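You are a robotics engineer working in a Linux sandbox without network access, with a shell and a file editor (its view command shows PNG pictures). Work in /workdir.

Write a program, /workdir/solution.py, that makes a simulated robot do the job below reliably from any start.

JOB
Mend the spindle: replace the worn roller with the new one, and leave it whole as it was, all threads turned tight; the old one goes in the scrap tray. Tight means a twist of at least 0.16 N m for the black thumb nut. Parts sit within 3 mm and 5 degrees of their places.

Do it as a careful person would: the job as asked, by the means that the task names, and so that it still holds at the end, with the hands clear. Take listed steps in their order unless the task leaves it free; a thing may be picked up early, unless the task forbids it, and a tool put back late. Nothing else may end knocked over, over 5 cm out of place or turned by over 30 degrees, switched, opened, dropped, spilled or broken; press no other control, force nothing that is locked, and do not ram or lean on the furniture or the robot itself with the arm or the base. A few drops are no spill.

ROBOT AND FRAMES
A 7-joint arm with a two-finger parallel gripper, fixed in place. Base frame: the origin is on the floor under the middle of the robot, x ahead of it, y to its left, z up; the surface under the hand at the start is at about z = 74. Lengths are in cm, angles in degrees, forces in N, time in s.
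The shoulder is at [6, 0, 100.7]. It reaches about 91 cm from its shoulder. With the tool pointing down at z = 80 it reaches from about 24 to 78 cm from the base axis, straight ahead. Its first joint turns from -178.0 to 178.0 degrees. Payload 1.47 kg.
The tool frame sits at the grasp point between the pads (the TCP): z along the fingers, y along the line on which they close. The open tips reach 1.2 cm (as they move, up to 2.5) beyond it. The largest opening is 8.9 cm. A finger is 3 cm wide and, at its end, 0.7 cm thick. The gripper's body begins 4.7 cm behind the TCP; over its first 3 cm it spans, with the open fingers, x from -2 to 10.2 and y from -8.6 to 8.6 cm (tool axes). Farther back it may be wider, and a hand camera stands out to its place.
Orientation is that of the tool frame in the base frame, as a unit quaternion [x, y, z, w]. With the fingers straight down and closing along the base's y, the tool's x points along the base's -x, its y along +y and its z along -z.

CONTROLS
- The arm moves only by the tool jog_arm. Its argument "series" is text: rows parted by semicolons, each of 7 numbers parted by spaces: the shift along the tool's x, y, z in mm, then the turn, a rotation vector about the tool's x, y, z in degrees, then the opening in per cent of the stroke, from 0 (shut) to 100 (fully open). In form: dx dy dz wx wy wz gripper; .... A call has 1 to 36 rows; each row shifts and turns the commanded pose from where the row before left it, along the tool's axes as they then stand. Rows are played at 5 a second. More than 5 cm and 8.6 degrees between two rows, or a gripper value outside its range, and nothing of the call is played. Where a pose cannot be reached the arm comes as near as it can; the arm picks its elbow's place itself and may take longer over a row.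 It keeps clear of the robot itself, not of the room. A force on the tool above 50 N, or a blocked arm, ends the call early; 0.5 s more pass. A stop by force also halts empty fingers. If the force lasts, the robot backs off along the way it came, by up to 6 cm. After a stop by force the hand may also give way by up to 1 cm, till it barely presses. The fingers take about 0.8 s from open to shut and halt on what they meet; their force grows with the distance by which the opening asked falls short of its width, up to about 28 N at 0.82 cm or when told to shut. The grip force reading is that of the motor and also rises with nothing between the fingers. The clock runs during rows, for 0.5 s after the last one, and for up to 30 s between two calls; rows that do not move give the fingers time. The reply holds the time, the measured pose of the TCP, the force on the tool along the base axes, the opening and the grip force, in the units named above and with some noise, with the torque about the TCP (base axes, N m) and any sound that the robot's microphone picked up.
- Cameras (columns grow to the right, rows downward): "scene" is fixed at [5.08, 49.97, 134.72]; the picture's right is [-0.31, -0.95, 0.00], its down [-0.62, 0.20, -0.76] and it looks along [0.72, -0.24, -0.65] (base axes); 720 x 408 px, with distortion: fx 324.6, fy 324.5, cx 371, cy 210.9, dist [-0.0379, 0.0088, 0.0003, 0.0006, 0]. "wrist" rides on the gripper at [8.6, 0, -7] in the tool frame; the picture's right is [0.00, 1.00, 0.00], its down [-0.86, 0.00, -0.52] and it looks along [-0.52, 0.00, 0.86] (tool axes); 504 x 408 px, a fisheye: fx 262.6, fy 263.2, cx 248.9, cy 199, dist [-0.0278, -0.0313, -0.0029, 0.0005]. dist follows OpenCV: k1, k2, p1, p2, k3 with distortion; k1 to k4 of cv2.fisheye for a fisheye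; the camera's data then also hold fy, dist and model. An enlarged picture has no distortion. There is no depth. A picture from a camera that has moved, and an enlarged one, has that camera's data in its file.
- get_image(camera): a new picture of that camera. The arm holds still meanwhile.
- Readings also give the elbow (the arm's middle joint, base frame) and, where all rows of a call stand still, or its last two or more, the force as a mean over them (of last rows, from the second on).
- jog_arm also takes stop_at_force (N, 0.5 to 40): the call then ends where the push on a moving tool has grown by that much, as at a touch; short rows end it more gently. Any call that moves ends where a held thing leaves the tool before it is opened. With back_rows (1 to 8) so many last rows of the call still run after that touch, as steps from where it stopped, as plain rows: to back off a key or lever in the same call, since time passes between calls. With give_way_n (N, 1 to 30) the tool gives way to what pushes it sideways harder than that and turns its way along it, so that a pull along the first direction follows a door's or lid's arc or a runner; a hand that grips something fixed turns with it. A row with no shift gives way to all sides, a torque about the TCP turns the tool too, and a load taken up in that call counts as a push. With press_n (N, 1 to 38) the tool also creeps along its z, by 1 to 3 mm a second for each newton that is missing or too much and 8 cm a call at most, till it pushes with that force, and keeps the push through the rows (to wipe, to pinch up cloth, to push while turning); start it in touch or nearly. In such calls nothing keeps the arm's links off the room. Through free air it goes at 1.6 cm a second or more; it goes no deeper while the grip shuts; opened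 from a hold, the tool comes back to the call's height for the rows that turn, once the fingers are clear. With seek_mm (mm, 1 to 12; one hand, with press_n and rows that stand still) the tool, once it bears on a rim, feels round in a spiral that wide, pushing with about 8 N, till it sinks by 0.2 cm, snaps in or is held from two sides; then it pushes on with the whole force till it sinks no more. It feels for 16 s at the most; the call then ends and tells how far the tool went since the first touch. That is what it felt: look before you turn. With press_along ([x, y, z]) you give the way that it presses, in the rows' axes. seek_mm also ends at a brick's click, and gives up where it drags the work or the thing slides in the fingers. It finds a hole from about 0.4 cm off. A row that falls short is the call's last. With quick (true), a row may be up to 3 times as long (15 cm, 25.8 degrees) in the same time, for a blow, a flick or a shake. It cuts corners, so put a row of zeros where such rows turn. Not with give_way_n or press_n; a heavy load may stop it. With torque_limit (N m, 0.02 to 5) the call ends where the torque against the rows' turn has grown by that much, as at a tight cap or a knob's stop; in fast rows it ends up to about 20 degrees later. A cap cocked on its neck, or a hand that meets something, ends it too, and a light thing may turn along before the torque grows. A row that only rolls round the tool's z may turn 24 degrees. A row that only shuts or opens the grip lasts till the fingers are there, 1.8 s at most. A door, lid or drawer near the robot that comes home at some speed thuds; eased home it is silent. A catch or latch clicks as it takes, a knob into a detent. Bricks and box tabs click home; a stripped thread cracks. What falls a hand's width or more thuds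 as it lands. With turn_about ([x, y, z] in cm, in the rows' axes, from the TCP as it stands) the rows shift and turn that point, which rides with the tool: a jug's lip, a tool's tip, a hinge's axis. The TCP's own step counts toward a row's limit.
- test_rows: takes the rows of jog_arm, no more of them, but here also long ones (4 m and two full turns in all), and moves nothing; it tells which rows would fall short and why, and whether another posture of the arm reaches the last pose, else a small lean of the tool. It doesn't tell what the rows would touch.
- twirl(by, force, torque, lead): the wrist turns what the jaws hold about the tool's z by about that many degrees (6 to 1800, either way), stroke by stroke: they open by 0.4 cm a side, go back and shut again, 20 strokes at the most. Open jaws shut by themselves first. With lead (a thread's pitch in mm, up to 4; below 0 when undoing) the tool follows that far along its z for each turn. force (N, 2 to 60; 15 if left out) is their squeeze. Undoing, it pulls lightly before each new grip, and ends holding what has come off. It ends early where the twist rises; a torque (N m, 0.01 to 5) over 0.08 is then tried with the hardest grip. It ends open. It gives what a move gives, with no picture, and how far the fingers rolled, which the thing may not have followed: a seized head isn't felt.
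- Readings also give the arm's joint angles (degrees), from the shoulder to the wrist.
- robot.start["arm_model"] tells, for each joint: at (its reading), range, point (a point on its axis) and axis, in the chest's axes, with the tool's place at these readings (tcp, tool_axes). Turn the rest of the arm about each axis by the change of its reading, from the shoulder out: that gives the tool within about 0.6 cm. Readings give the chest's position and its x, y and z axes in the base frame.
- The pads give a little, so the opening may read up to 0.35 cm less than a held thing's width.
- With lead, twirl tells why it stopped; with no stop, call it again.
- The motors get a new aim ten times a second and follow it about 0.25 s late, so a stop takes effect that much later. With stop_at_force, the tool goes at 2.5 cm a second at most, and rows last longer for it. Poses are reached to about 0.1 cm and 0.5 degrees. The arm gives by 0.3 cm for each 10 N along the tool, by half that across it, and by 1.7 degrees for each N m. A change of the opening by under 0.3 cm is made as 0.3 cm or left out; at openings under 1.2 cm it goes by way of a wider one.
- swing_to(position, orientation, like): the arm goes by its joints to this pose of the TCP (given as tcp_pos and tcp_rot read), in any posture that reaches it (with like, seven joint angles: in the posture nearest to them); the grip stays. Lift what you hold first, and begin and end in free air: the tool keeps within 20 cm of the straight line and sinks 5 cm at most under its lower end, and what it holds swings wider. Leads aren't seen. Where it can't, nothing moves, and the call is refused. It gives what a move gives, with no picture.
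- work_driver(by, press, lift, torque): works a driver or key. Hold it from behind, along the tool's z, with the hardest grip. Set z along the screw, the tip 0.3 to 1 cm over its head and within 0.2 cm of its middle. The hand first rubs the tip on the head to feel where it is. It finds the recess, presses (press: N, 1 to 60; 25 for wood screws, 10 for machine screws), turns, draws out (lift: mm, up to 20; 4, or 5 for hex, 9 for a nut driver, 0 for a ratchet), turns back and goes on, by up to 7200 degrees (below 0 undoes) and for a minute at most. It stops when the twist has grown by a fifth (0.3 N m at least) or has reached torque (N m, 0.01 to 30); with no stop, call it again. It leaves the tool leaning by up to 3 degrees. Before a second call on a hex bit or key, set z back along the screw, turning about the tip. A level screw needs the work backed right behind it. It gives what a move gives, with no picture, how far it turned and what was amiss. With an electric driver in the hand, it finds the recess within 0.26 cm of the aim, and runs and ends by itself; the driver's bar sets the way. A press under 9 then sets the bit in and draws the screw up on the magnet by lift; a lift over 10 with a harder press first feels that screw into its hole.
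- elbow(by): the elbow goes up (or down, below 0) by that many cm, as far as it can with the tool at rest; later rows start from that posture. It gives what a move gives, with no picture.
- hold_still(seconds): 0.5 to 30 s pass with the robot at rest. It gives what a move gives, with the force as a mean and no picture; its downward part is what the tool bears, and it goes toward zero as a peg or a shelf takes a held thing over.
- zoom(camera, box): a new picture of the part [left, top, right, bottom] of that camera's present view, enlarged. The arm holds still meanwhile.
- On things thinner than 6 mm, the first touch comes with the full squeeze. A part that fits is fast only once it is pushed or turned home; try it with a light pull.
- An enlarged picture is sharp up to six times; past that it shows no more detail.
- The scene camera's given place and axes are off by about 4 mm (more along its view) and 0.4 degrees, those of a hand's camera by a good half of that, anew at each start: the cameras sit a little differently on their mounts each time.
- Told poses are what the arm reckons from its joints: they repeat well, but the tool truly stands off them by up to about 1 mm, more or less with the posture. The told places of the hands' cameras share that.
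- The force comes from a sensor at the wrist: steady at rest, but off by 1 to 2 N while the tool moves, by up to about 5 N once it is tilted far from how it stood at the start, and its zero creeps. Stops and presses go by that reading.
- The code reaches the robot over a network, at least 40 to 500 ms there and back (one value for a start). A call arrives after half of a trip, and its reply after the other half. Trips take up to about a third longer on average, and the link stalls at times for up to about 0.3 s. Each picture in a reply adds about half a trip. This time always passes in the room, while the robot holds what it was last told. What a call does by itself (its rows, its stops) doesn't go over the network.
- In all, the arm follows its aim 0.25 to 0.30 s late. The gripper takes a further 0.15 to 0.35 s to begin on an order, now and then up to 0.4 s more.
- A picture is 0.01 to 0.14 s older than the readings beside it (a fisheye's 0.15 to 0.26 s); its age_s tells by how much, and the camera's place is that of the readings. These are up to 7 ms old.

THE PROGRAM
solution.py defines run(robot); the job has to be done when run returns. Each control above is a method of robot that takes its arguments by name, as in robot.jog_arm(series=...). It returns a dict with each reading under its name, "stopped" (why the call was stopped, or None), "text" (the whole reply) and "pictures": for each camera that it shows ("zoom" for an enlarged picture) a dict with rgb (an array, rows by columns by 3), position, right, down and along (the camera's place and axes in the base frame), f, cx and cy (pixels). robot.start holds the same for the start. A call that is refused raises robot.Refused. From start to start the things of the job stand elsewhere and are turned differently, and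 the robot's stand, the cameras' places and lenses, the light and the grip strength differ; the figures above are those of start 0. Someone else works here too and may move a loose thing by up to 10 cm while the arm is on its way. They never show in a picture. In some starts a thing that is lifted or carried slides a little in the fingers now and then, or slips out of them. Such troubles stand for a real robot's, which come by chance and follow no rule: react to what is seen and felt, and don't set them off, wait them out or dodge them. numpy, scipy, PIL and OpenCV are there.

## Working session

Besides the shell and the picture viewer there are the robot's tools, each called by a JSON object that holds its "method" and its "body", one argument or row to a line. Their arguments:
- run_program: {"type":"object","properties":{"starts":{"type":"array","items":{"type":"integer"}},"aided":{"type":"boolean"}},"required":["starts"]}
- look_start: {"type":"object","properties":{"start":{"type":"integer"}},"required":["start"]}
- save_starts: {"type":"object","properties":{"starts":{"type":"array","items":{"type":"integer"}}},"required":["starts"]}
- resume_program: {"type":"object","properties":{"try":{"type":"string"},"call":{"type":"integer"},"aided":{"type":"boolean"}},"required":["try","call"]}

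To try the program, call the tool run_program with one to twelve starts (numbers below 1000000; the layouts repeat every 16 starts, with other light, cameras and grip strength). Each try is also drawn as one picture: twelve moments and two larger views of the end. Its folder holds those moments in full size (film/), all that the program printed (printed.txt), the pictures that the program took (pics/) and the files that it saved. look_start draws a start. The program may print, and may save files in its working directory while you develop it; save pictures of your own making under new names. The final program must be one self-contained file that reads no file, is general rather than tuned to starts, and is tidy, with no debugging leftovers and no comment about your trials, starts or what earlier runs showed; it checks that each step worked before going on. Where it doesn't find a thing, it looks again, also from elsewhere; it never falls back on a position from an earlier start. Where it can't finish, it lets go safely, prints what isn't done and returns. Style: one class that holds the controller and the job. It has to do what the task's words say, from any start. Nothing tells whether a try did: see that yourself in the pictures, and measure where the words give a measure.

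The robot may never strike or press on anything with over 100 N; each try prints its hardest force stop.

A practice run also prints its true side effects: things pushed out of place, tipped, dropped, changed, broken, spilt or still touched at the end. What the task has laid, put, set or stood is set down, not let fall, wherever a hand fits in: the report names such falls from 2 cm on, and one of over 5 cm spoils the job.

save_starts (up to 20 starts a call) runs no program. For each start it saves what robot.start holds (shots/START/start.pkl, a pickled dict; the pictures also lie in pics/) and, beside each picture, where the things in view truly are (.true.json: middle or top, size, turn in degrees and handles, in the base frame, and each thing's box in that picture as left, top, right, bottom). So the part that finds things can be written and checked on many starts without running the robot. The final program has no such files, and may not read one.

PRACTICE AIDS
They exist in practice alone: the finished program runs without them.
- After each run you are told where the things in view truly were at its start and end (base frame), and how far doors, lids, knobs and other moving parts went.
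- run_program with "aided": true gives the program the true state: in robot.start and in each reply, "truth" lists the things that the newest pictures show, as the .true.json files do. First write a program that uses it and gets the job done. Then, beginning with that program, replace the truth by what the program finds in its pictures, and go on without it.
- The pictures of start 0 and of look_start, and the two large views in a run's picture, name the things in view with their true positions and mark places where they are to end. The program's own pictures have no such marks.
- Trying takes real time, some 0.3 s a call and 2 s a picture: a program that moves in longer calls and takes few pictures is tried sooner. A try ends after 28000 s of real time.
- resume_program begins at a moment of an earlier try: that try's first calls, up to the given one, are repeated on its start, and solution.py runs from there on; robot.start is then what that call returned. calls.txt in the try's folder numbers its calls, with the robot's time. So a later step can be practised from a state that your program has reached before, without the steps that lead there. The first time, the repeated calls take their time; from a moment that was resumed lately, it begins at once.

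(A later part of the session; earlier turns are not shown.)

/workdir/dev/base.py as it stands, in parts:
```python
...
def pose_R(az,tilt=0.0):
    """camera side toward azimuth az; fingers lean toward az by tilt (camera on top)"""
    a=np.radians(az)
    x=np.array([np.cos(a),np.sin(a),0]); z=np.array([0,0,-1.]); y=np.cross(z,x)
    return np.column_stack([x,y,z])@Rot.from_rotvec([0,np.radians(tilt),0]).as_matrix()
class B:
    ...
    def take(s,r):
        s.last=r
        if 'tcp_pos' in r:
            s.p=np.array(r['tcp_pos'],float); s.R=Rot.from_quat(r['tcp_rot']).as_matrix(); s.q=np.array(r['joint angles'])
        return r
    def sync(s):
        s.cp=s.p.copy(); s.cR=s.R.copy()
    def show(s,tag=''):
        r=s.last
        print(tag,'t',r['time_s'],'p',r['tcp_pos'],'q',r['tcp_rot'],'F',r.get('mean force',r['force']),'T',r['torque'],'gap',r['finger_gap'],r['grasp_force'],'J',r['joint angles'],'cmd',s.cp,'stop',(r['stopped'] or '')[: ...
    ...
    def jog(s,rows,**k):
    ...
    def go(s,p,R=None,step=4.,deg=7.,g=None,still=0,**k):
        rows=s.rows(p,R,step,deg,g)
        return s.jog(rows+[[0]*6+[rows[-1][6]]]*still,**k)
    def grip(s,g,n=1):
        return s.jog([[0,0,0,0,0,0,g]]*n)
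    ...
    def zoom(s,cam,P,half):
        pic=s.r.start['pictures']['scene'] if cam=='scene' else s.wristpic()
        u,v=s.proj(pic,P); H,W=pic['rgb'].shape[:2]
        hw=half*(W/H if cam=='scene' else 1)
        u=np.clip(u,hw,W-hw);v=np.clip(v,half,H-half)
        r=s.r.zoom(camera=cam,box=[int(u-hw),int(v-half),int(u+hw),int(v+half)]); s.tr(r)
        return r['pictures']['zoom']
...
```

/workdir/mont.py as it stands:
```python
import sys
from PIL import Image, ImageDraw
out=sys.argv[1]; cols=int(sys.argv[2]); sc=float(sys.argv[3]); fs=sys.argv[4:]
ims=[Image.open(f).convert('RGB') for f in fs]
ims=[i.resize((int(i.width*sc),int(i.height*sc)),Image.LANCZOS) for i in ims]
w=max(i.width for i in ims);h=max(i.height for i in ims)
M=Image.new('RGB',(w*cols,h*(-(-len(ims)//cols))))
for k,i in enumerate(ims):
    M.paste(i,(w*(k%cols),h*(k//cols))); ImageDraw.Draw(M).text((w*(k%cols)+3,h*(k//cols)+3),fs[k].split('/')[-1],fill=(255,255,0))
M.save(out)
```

View /workdir/pics/a.png

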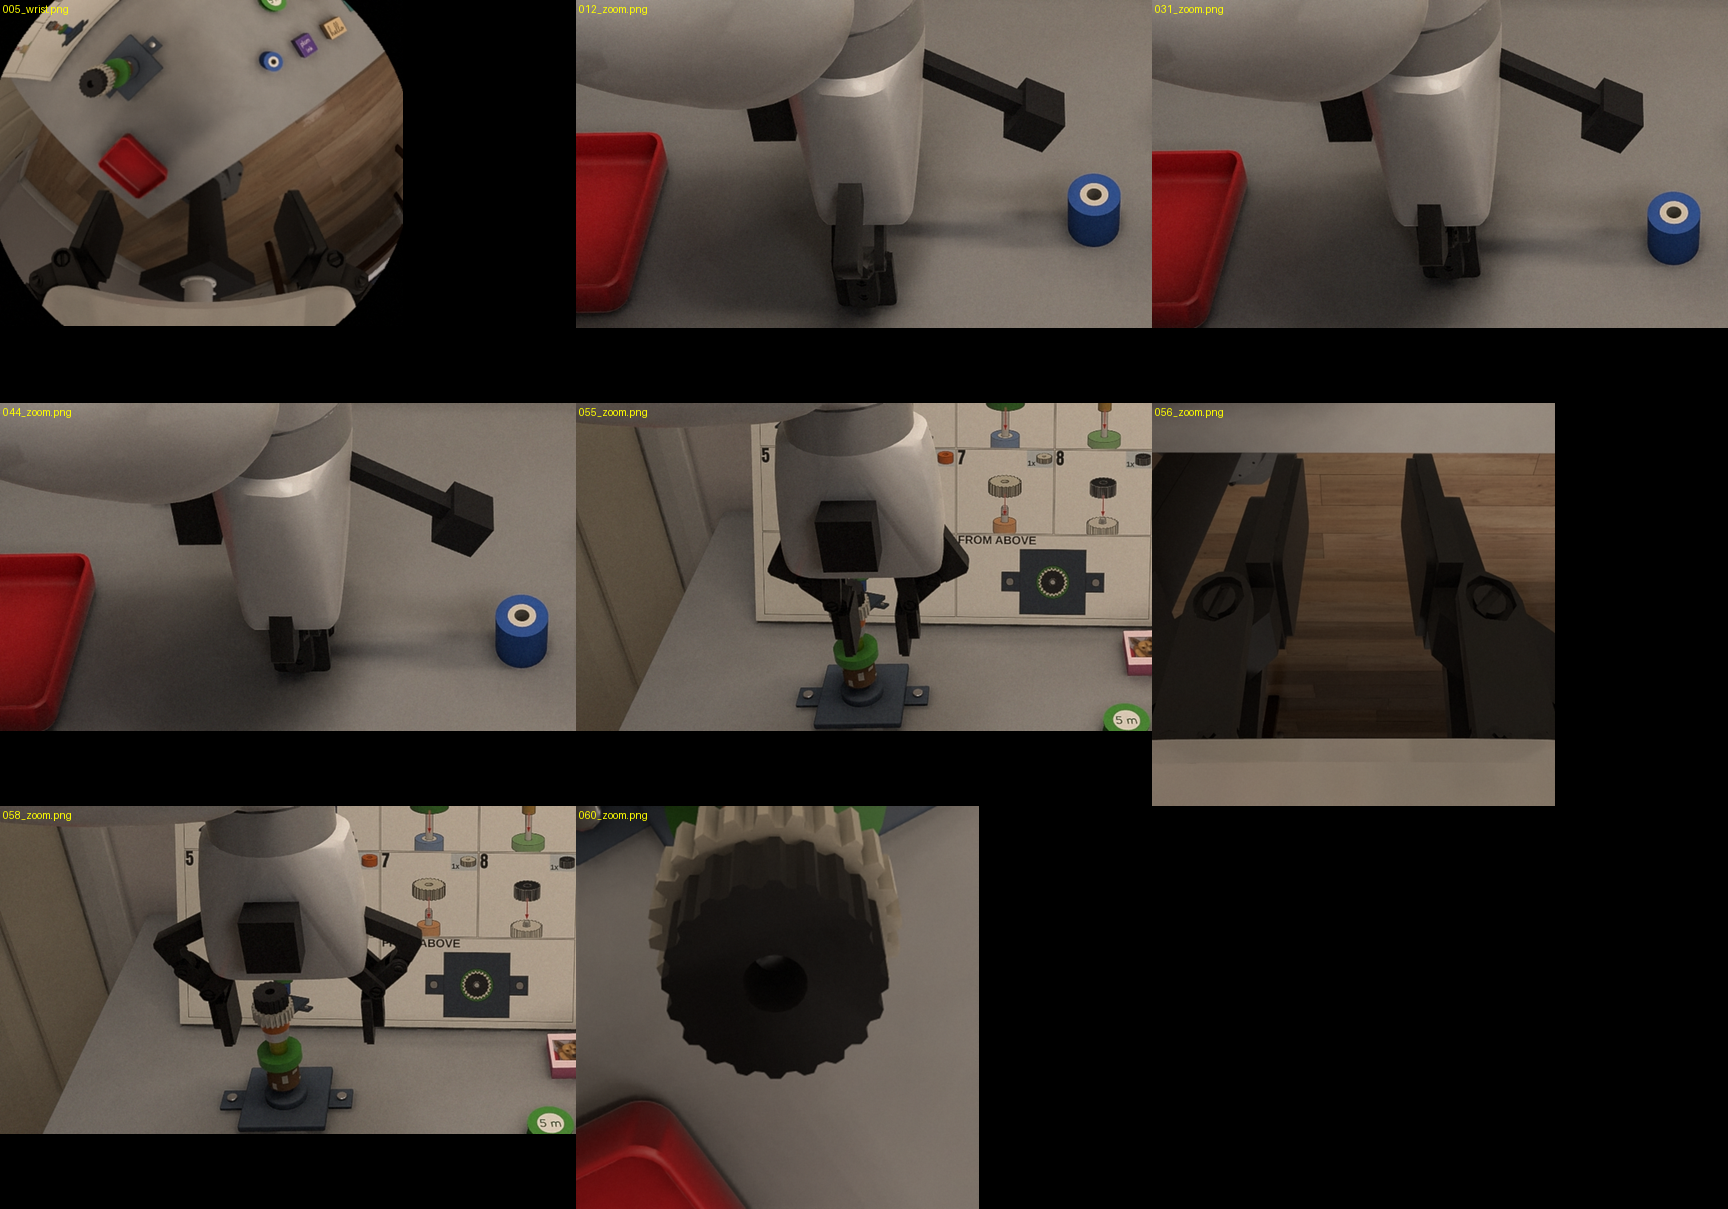

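```bash
cd /workdir; python3 mont.py pics/a.png 6 0.55 $(ls runs/006_start3/pics/*zoom.png)
```

```text
(no output)
```

View /workdir/pics/a.png

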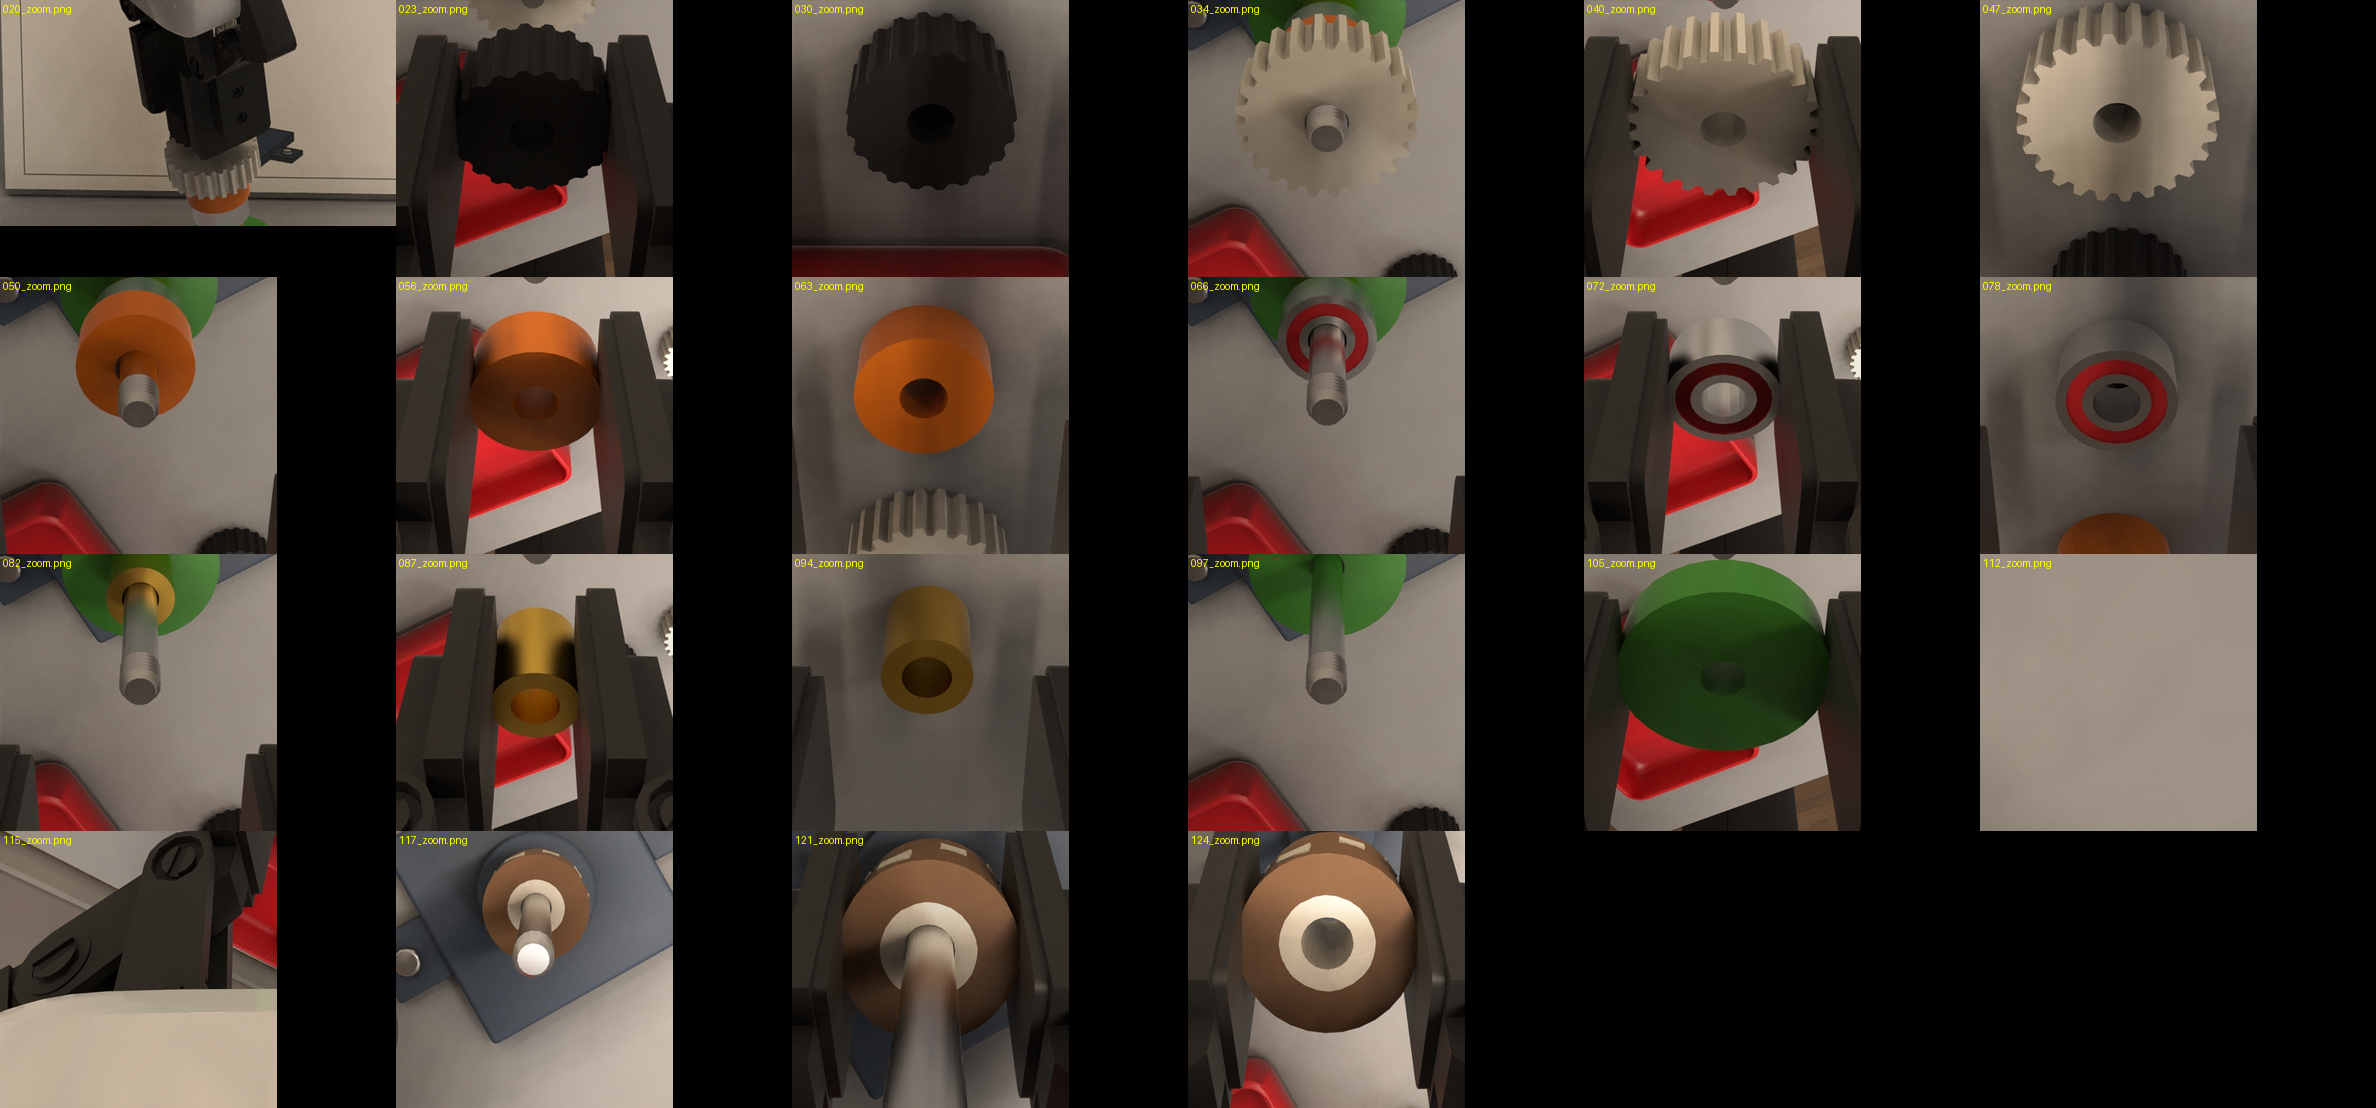

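```bash
cd /workdir; sed -n '14,36p' runs/006_start3/calls.txt | tr '\n' ';'; cat > dev/e4.py <<'E'
def extra(r):
    return ' | '.join(l for l in r['text'].split('\n') if not l.startswith(('time_s','tcp_','force','torque','finger','grasp','joint','elbow','chest')))
class B2(B):
    def wristpic(s):
        w=dict(f=262.6,fy=263.2,cx=248.9,cy=199,dist=[-0.0278,-0.0313,-0.0029,0.0005],model='fisheye',rgb=np.zeros((408,504,3)))
        w['position']=s.p+s.R@[8.62,0,-7]; w['right']=s.R@[0,1,0]; w['down']=s.R@[-.856,0,-.517]; w['along']=s.R@[-.517,0,.856]
        return w
def run(robot):
    b=B2(robot); b.g=0
    S=np.array([65,-35.]); R=pose_R(-30)
    for d in (0,0.06,0.1,0.14,0.18,0.25,-.1,-.14,-.18):
        P=S+R[:2,0]*d
        b.go([*P,89.8],R,still=3)
        b.go([*P,87.8],step=.1,stop_at_force=5,still=2); b.show('d %.2f'%d)
        if d in (0.25,-.18):
            r=b.jog([[0]*7]*6,press_n=6,seek_mm=4); b.sync(); b.show('  seek'); print(extra(r))
        b.go([*b.cp[:2],89.8],step=.3)
    b.zoom('wrist',b.p+[0,0,-1.7],55)
E
cat dev/base.py dev/e4.py > solution.py
```

```text
14 162.3 s zoom;15 162.4 s zoom;16 164.2 s jog_arm;17 170.0 s jog_arm;18 170.1 s zoom;19 172.6 s jog_arm;20 174.9 s jog_arm;21 177.6 s jog_arm;22 179.2 s jog_arm;23 180.9 s jog_arm;24 181.0 s zoom;25 182.5 s jog_arm;26 185.5 s jog_arm;27 185.6 s zoom;28 187.7 s jog_arm;29 189.8 s jog_arm;30 192.2 s jog_arm;31 193.7 s jog_arm;32 193.8 s zoom;33 196.3 s jog_arm;34 198.5 s jog_arm;35 201.0 s jog_arm;36 202.6 s jog_arm;
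```

{"method": "resume_program", "body": {
  "try": "runs/006_start3",
  "call": 73,
  "aided": true
}}

```text
start 3: the program ran to its end; ended at 350 s after 30 calls; force stops 0; side effects: feed sleeve is still touched; picture: runs/007_start3/film.png
truly, at the start (base frame, cm): new roller middle [52.0, -52.5, 75.4], turned 54.0 degrees; green guide wheel middle [65.0, -35.0, 80.1], turned -90.0 degrees; brass sleeve middle [65.0, -35.0, 81.5], turned -90.0 degrees; ball bearing middle [65.0, -35.0, 82.9], turned -90.0 degrees; orange collar middle [65.0, -35.0, 84.1], turned -90.0 degrees; white drive gear middle [65.0, -35.0, 85.3], turned -90.0 degrees; black thumb nut middle [65.0, -35.0, 86.7], turned -90.0 degrees; worn roller middle [65.0, -35.0, 78.2], turned -90.0 degrees; scrap tray top [52.0, -22.5, 74.4], turned -90.0 degrees; scrap tray middle [52.0, -22.5, 75.2], turned -90.0 degrees
truly, at the end (base frame, cm): new roller middle [52.0, -52.5, 75.4], turned 54.0 degrees; green guide wheel middle [65.0, -35.0, 80.1], turned -90.0 degrees; brass sleeve middle [65.1, -34.9, 87.8], turned -100.0 degrees; ball bearing middle [50.1, -46.0, 74.5], turned -150.0 degrees; orange collar middle [50.1, -41.0, 74.6], turned -150.0 degrees; white drive gear middle [50.1, -36.0, 74.6], turned -150.0 degrees; black thumb nut middle [50.1, -31.0, 74.7], turned -162.0 degrees; worn roller middle [65.0, -35.0, 78.2], turned -90.0 degrees; scrap tray top [52.0, -22.5, 74.4], turned -90.0 degrees; feed spindle leaflet middle [84.8, -43.7, 87.3], turned -92.0 degrees; scrap tray middle [52.0, -22.5, 75.2], turned -90.0 degrees; ribbon middle [60.0, -59.5, 74.9], turned -90.0 degrees; ink cube middle [51.0, -59.5, 74.9], turned -90.0 degrees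; sticker pack middle [70.0, -64.0, 74.8], turned -90.0 degrees; yellow roll middle [60.0, -68.0, 75.1], turned -90.0 degrees; hello stamp middle [51.0, -67.5, 75.0], turned -90.0 degrees
truly, parts that move: teal box inner wall turns from 90 (shut) to 0 (open) degrees: 0 at the start, 0 to 0 on the way, 0 at the end
6, -0.259, 0.003, 0.002] F [-1.1, 0.0, 0.2] T [0.04, 0.03, 0.0] gap 1.6 27.7 J [-26.7, 50.5, -7.5, 56.1, 6.0, 73.3, -3.1] cmd [ 65.121 -35.07   88.48 ] stop stopped in row 18: the force on the tool changed by as much  
d 0.18 t 304.0 p [65.23, -35.11, 89.38] q [0.966, -0.259, 0.003, 0.002] F [-0.1, 0.1, 0.6] T [0.02, 0.01, 0.0] gap 1.54 28.2 J [-26.9, 50.8, -7.5, 54.1, 5.9, 75.0, -3.1] cmd [ 65.156 -35.09   89.38 ] stop stopped in row 10: the force on the tool changed by as much  
d 0.25 t 309.0 p [65.24, -35.09, 89.38] q [0.966, -0.259, 0.003, 0.002] F [-0.2, 0.2, 0.8] T [0.01, 0.02, 0.0] gap 1.54 27.8 J [-26.9, 50.9, -7.5, 53.9, 5.9, 75.1, -3.0] cmd [ 65.217 -35.125  89.38 ] stop stopped in row 9: the force on the tool changed by as much a 
  seek t 316.8 p [65.1, -35.03, 83.52] q [0.966, -0.259, 0.004, 0.001] F [-0.06, 0.07, 2.63] T [0.0, 0.0, 0.0] gap 1.54 27.8 J [-26.6, 52.4, -7.2, 61.0, 6.3, 66.5, -3.5] cmd [ 65.1  -35.03  83.52] stop stopped in row 6: it sank and bears again, or is held from t 
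mean force: [-0.06, 0.07, 2.63] | the tool went since the first touch: [-0.18, 0.08, -5.86] | stopped in row 6: it sank and bears again, or is held from two sides; the commanded pose is now the measured one
d -0.10 t 327.5 p [64.98, -34.99, 88.49] q [0.966, -0.259, 0.002, 0.001] F [1.1, -0.3, 1.2] T [0.01, 0.01, 0.0] gap 1.54 28.1 J [-26.7, 50.2, -7.4, 56.6, 5.9, 73.2, -3.2] cmd [ 64.913 -34.95   88.49 ] stop stopped in row 19: the force on the tool changed by as much  
d -0.14 t 333.1 p [64.88, -34.95, 89.38] q [0.966, -0.259, 0.002, 0.001] F [0.0, 0.1, 0.8] T [0.03, 0.0, 0.0] gap 1.54 27.6 J [-26.7, 49.7, -7.5, 56.1, 5.8, 74.3, -3.2] cmd [ 64.879 -34.93   89.38 ] stop stopped in row 10: the force on the tool changed by as much  
d -0.18 t 338.1 p [64.85, -34.87, 89.37] q [0.966, -0.258, 0.005, 0.002] F [0.3, 0.0, 0.7] T [0.0, 0.02, -0.01] gap 1.54 27.6 J [-26.6, 49.0, -7.5, 57.3, 5.8, 73.4, -3.2] cmd [ 64.844 -34.91   89.37 ] stop stopped in row 10: the force on the tool changed by as much  
  seek t 345.2 p [65.09, -34.97, 83.52] q [0.966, -0.259, 0.002, 0.002] F [0.02, -0.01, 2.26] T [0.01, 0.02, 0.0] gap 1.54 28.0 J [-26.5, 52.5, -7.3, 60.7, 6.1, 66.8, -3.3] cmd [ 65.09 -34.97  83.52] stop stopped in row 6: it sank and bears again, or is held from t 
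mean force: [0.02, -0.01, 2.26] | the tool went since the first touch: [0.22, -0.09, -5.86] | stopped in row 6: it sank and bears again, or is held from two sides; the commanded pose is now the measured one
```

```bash
cd /workdir; cut -c1-110 runs/007_start3/printed.txt | head -4; grep -o 'stop .*' runs/007_start3/printed.txt | head -4; cat > dev/e5.py <<'E'
def extra(r):
    return ' | '.join(l for l in r['text'].split('\n') if not l.startswith(('time_s','tcp_','force','torque','finger','grasp','joint','elbow','chest')))
class B2(B):
    def wristpic(s):
        w=dict(f=262.6,fy=263.2,cx=248.9,cy=199,dist=[-0.0278,-0.0313,-0.0029,0.0005],model='fisheye',rgb=np.zeros((408,504,3)))
        w['position']=s.p+s.R@[8.62,0,-7]; w['right']=s.R@[0,1,0]; w['down']=s.R@[-.856,0,-.517]; w['along']=s.R@[-.517,0,.856]
        return w
def run(robot):
    b=B2(robot); b.g=0
    S=np.array([65,-35.]); R=pose_R(-30)
    b.go([*S,90],R,step=1,still=3)
    b.go([*S,88.],step=.1,stop_at_force=4,still=2); b.show('touch')
    for i in range(4):
        r=b.take(robot.twirl(by=720,lead=1.25,force=20,torque=0.22)); b.sync(); b.show('twirl'); print(extra(r))
        b.zoom('wrist',[*S,87],42)
        print(b.truth.get('black thumb nut'))
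        if r['stopped']: break
    print(r['text'])
    b.grip(0,3); b.show('grip')
    for i in range(8):
        b.jog([[0,0,0,0,0,1,0]]+[[0]*7]*3); b.show('turn')
        if abs(b.last['torque'][2])>0.22: break
    b.grip(50,3); b.show('open')
    b.go([*S,93],step=1)
E
cat dev/base.py dev/e5.py > solution.py
```

```text
d 0.00 t 273.8 p [65.05, -34.99, 87.84] q [0.966, -0.259, 0.003, 0.002] F [-0.07, -0.15, -0.01] T [0.03, -0.01
d 0.06 t 282.3 p [65.04, -35.0, 87.85] q [0.966, -0.259, 0.003, 0.002] F [-0.01, -0.13, 0.12] T [0.02, 0.0, 0.
d 0.10 t 290.8 p [65.08, -35.0, 87.85] q [0.966, -0.259, 0.003, 0.002] F [-0.36, -0.06, 0.02] T [0.03, 0.02, 0
d 0.14 t 298.4 p [65.08, -35.03, 88.48] q [0.966, -0.259, 0.003, 0.002] F [-1.1, 0.0, 0.2] T [0.04, 0.03, 0.0]
stop  
stop  
stop  
stop stopped in row 18: the force on the tool changed by as much  
```

{"method": "resume_program", "body": {
  "try": "runs/006_start3",
  "call": 17,
  "aided": true
}}

```text
start 3: the program ran to its end; ended at 286 s after 10 calls; force stops 0; side effects: none; picture: runs/008_start3/film.png
truly, at the start (base frame, cm): new roller middle [52.0, -52.5, 75.4], turned 54.0 degrees; green guide wheel middle [65.0, -35.0, 80.1], turned -90.0 degrees; brass sleeve middle [65.0, -35.0, 81.5], turned -90.0 degrees; ball bearing middle [65.0, -35.0, 82.9], turned -90.0 degrees; orange collar middle [65.0, -35.0, 84.1], turned -90.0 degrees; white drive gear middle [65.0, -35.0, 85.3], turned -90.0 degrees; black thumb nut middle [65.0, -35.0, 86.7], turned -90.0 degrees; worn roller middle [65.0, -35.0, 78.2], turned -90.0 degrees; scrap tray top [52.0, -22.5, 74.4], turned -90.0 degrees; scrap tray middle [52.0, -22.5, 75.2], turned -90.0 degrees
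truly, at the end (base frame, cm): new roller middle [52.0, -52.5, 75.4], turned 54.0 degrees; green guide wheel middle [65.0, -35.0, 80.1], turned -90.0 degrees; brass sleeve middle [65.0, -35.0, 81.5], turned -90.0 degrees; ball bearing middle [65.0, -35.0, 82.9], turned -90.0 degrees; orange collar middle [65.0, -35.0, 84.1], turned -90.0 degrees; white drive gear middle [65.0, -35.0, 85.3], turned -90.0 degrees; black thumb nut middle [65.0, -35.0, 86.7], turned -98.0 degrees; worn roller middle [65.0, -35.0, 78.2], turned -90.0 degrees; scrap tray top [52.0, -22.5, 74.4], turned -90.0 degrees; feed spindle leaflet middle [84.8, -43.7, 87.3], turned -92.0 degrees; scrap tray middle [52.0, -22.5, 75.2], turned -90.0 degrees; ribbon middle [60.0, -59.5, 74.9], turned -90.0 degrees; ink cube middle [51.0, -59.5, 74.9], turned -90.0 degrees; sticker pack middle [70.0, -64.0, 74.8], turned -90.0 degrees; yellow roll middle [60.0, -68.0, 75.1], turned -90.0 degrees; hello stamp middle [51.0, -67.5, 75.0], turned -90.0 degrees
touch t 175.0 p [65.01, -35.0, 89.23] q [0.965, -0.261, -0.003, -0.001] F [0.0, -0.2, 0.7] T [0.02, -0.02, 0.01] gap 2.85 28.1 J [-27.2, 51.1, -6.8, 53.7, 5.5, 75.8, -2.7] cmd [ 65.   -35.    89.23] stop stopped in row 13: the force on the tool changed by as much  
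twirl t 226.8 p [65.01, -34.97, 89.02] q [0.965, -0.264, -0.006, 0.002] F [0.11, 0.19, 0.11] T [0.01, 0.01, 0.0] gap 4.35 0.2 J [-28.2, 51.4, -4.7, 53.3, 3.4, 76.0, -1.4] cmd [ 65.01 -34.97  89.02] stop  
mean force: [0.11, 0.19, 0.11] | strokes: 6
{'name': 'black thumb nut', 'centre': [65.0, -35.0, 86.9], 'size': [3.0, 2.9, 1.4], 'yaw': -102.0, 'tilt': 0, 'foot_top_z': [86.2, 87.6]}
twirl t 278.9 p [65.05, -34.98, 88.77] q [-0.329, 0.944, 0.004, -0.008] F [-0.02, -0.06, 0.26] T [0.03, -0.01, 0.0] gap 4.35 0.0 J [-20.2, 53.8, -21.6, 51.9, 17.2, 77.9, 104.2] cmd [ 65.05 -34.98  88.77] stop the twist at the wrist rose to the torque asked for 
mean force: [-0.02, -0.06, 0.26] | strokes: 6 | stopped: the twist at the wrist rose to the torque asked for
{'name': 'black thumb nut', 'centre': [65.0, -35.0, 86.7], 'size': [3.0, 2.9, 1.4], 'yaw': -98.0, 'tilt': 0, 'foot_top_z': [86.0, 87.4]}
time_s: 278.9
tcp_pos: [65.05, -34.98, 88.77]
tcp_rot: [-0.329, 0.944, 0.004, -0.008]
force: [0.0, -0.2, 0.2]
mean force: [-0.02, -0.06, 0.26]
torque: [0.03, -0.01, 0.0]
finger_gap: 4.35
grasp_force: 0.0
joint angles: [-20.2, 53.8, -21.6, 51.9, 17.2, 77.9, 104.2]
elbow: [30.21, -11.01, 114.09]
chest position: [0.01, 0.01, 100.7]
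chest axes: [[1.0, 0.0, 0.0], [0.0, 1.0, 0.0], [0.0, 0.0, 1.0]]
fingers rolled: 660.0
strokes: 6
stopped: the twist at the wrist rose to the torque asked for
grip t 280.9 p [65.05, -34.98, 88.78] q [-0.329, 0.944, 0.004, -0.008] F [-0.13, -0.04, 0.36] T [0.03, -0.02, 0.01] gap 2.94 28.0 J [-20.2, 53.7, -21.6, 51.9, 17.2, 77.8, 104.2] cmd [ 65.05 -34.98  88.77] stop  
turn t 282.3 p [65.05, -34.98, 88.78] q [-0.325, 0.946, 0.004, -0.008] F [-0.55, -0.17, 0.28] T [0.02, -0.02, 0.3] gap 2.94 28.2 J [-20.1, 53.7, -21.7, 52.0, 17.3, 77.8, 104.7] cmd [ 65.05 -34.98  88.77] stop  
open t 284.0 p [65.05, -34.98, 88.78] q [-0.321, 0.947, 0.004, -0.008] F [-0.19, -0.08, 0.24] T [0.02, 0.0, 0.0] gap 4.45 0.0 J [-20.1, 53.7, -21.8, 52.0, 17.4, 77.8, 105.2] cmd [ 65.05 -34.98  88.77] stop
```

{"method": "save_starts", "body": {
  "starts": [16,17,18,19,20,21,22,23,24,25,26,27,28,29,30,31]
}}

```text
shots/16: start.pkl, pics/000_scene.true.json, pics/000_wrist.true.json
shots/17: start.pkl, pics/000_scene.true.json, pics/000_wrist.true.json
shots/18: start.pkl, pics/000_scene.true.json, pics/000_wrist.true.json
shots/19: start.pkl, pics/000_scene.true.json, pics/000_wrist.true.json
shots/20: start.pkl, pics/000_scene.true.json, pics/000_wrist.true.json
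shots/21: start.pkl, pics/000_scene.true.json, pics/000_wrist.true.json
shots/22: start.pkl, pics/000_scene.true.json, pics/000_wrist.true.json
shots/23: start.pkl, pics/000_scene.true.json, pics/000_wrist.true.json
shots/24: start.pkl, pics/000_scene.true.json, pics/000_wrist.true.json
shots/25: start.pkl, pics/000_scene.true.json, pics/000_wrist.true.json
shots/26: start.pkl, pics/000_scene.true.json, pics/000_wrist.true.json
shots/27: start.pkl, pics/000_scene.true.json, pics/000_wrist.true.json
shots/28: start.pkl, pics/000_scene.true.json, pics/000_wrist.true.json
shots/29: start.pkl, pics/000_scene.true.json, pics/000_wrist.true.json
shots/30: start.pkl, pics/000_scene.true.json, pics/000_wrist.true.json
shots/31: start.pkl, pics/000_scene.true.json, pics/000_wrist.true.json
```

```bash
cd /workdir; cat > dev/util.py <<'E'
import json,pickle,glob,numpy as np,cv2
from PIL import Image
def load(png):
    d=json.load(open(png[:-4]+'.json'))
    for k in('position','right','down','along','dist'):
        if k in d:d[k]=np.array(d[k],float)
    d['rgb']=np.array(Image.open(png).convert('RGB')); return d
def truth(s):
    seen={}
    for c in('scene','wrist'):
        for t in json.load(open(f'/workdir/shots/{s}/pics/000_{c}.true.json'))['things']:
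            if 'centre' in t and 'size' in t: seen[t['name']]=t
    return seen
def start(s): return pickle.load(open(f'/workdir/shots/{s}/start.pkl','rb'))
def tile(ims,cols,out,sc=1):
    ims=[cv2.resize(i,None,fx=sc,fy=sc,interpolation=cv2.INTER_AREA) if sc!=1 else i for i in ims]
    ims=[np.dstack([i]*3) if i.ndim==2 else i for i in ims]
    h=max(i.shape[0] for i in ims);w=max(i.shape[1] for i in ims)
    M=np.zeros((h*(-(-len(ims)//cols)),w*cols,3),np.uint8)
    for k,i in enumerate(ims): M[h*(k//cols):h*(k//cols)+i.shape[0],w*(k%cols):w*(k%cols)+i.shape[1]]=i
    Image.fromarray(M).save(out)
E
cat > dev/v1.py <<'E'
from util import *
def project(pic,P):
    d=P-pic['position']; x,y,z=d@pic['right'],d@pic['down'],d@pic['along']
    r=np.hypot(x,y)+1e-9
    if pic.get('model')=='fisheye':
        t=np.arctan2(r,z);k=pic['dist'];m=t*(1+k[0]*t**2+k[1]*t**4+k[2]*t**6+k[3]*t**8)/r
    else:
        z=np.maximum(z,1e-3); m=1/z
    return np.stack([pic['cx']+pic['f']*x*m,pic['cy']+pic.get('fy',pic['f'])*y*m],-1)
ims=[]
# rectified top faces with radial ticks to read off the dimensions
R='/workdir/runs/006_start3/pics/'
for f,P in (('030',(50.0,-31,75.4)),('047',(50.02,-36.02,75.2)),('063',(50.07,-41,75.2)),('078',(50.1,-46,75.1)),('094',(58.1,-47,75.8)),('034',(65,-35,85.9)),('117',(65,-35,79.6)),('097',(65,-35,86.6))):
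    p=load(R+f+'_zoom.png'); g=np.arange(-250,250)/100
    X,Y=np.meshgrid(g,g); uv=project(p,np.dstack([X+P[0],Y+P[1],0*X+P[2]])).astype(np.float32)
    im=cv2.remap(p['rgb'],uv[...,0],uv[...,1],cv2.INTER_LINEAR); im=(255*(im/255.)**.6).astype(np.uint8)
    im[::50,::4]=(0,255,255); im[::4,::50]=(0,255,255)
    ims.append(im)
tile(ims,4,'/workdir/pics/a.png',0.9)
E
cd dev; python3 v1.py
```

```text
(no output)
```

View /workdir/pics/a.png

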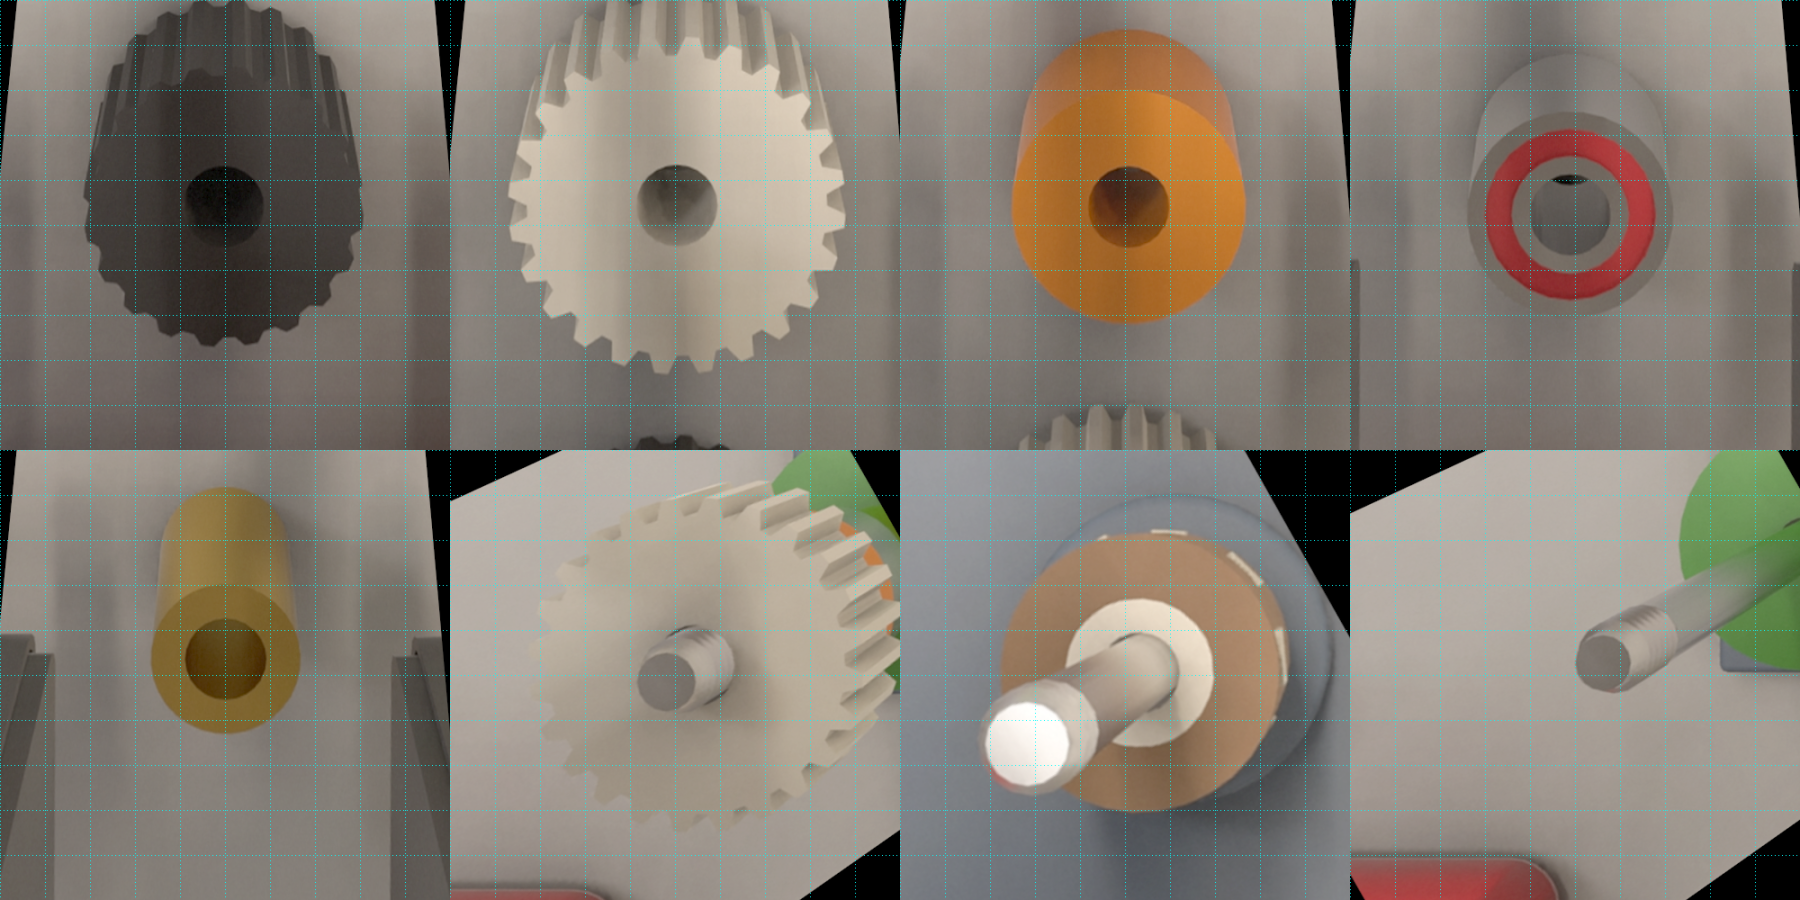

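```bash
cd /workdir/dev; cat > v2.py <<'E'
from util import *
import itertools
from scipy.spatial.transform import Rotation as Rot
exec(open('v1.py').read().split("ims=[]")[0])
def pose_R(az,tilt=0.0):
    a=np.radians(az)
    x=np.array([np.cos(a),np.sin(a),0]); z=np.array([0,0,-1.]); y=np.cross(z,x)
    return np.column_stack([x,y,z])@Rot.from_rotvec([0,np.radians(tilt),0]).as_matrix()
def boxes(gap):
    tip=np.interp(gap,[0,1.6,2.2,3,4,5.3,8.9],[2.47,2.55,2.55,2.5,2.42,2.25,1.23]); h=gap/2
    B=[(-2.6,2.6,-5.2,5.2,-8,-4.7),(-3.9,3.9,-5.2,5.2,-14,-8),(-4.6,4.6,-4.6,4.6,-30,-14),(7,11.8,-1.7,1.7,-11,-6),(3.5,9,-.7,.7,-14,-8),(-6.4,-3,-1.8,1.8,-12.5,-8)]
    for s in(1,-1):
        B+=[(-1.5,1.5,s*h,s*(h+.8),tip-1.4,tip),(-1.5,1.5,s*h,s*(h+1.5),tip-3.2,tip-1.4),(-1.7,1.7,s*h,s*(h+3),tip-5.5,tip-3.2),(-1.2,1.2,s*h,s*(5.6+.34*gap),-8,tip-5.5)]
    return B
ims=[]
for f,p,az,gap in(('012',[52.04,-40.01,75.24],-90,8.9),('031',[52.08,-39.96,76.5],-90,3.0),('055',[52,-40,95],0,3.),('058',[52,-40,95],0,8.9)):
    pic=load(f'/workdir/runs/004_start3/pics/{f}_zoom.png'); im=(255*(pic['rgb']/255.)**.55).astype(np.uint8); R=pose_R(az)
    for b in boxes(gap):
        C=np.array(list(itertools.product(b[:2],b[2:4],b[4:])))
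        uv=project(pic,np.array(p)+C@R.T).astype(np.int32)
        cv2.polylines(im,[cv2.convexHull(uv)],True,(0,255,255),1)
    ims.append(im)
tile(ims,2,'/workdir/pics/a.png')
d=start(3);w=d['pictures']['wrist'];m=d['arm_model'];T=np.array(m['tool_axes']).T
print(T.T@(w['position']-d['tcp_pos']),T.T@np.column_stack([w['right'],w['down'],w['along']]))
for s in (0,1,5,9,20):
    w=start(s)['pictures']['wrist'];print(w['f'],w['fy'],w['cx'],w['cy'],w['dist'],w['rgb'].shape)
E
python3 v2.py
```

```text
[ 8.559294  0.019448 -7.04086 ] [[ 1.80006000e-03 -8.56051890e-01 -5.16914440e-01]
 [ 1.00000031e+00  1.71100000e-03  5.19500000e-04]
 [ 3.99810000e-04 -5.16914780e-01  8.56051620e-01]]
262.6 263.2 248.9 199.0 [-0.0278 -0.0313 -0.0029  0.0005] (408, 504, 3)
262.6 263.2 248.9 199.0 [-0.0278 -0.0313 -0.0029  0.0005] (408, 504, 3)
262.6 263.2 248.9 199.0 [-0.0278 -0.0313 -0.0029  0.0005] (408, 504, 3)
262.6 263.2 248.9 199.0 [-0.0278 -0.0313 -0.0029  0.0005] (408, 504, 3)
262.6 263.2 248.9 199.0 [-0.0278 -0.0313 -0.0029  0.0005] (408, 504, 3)
```

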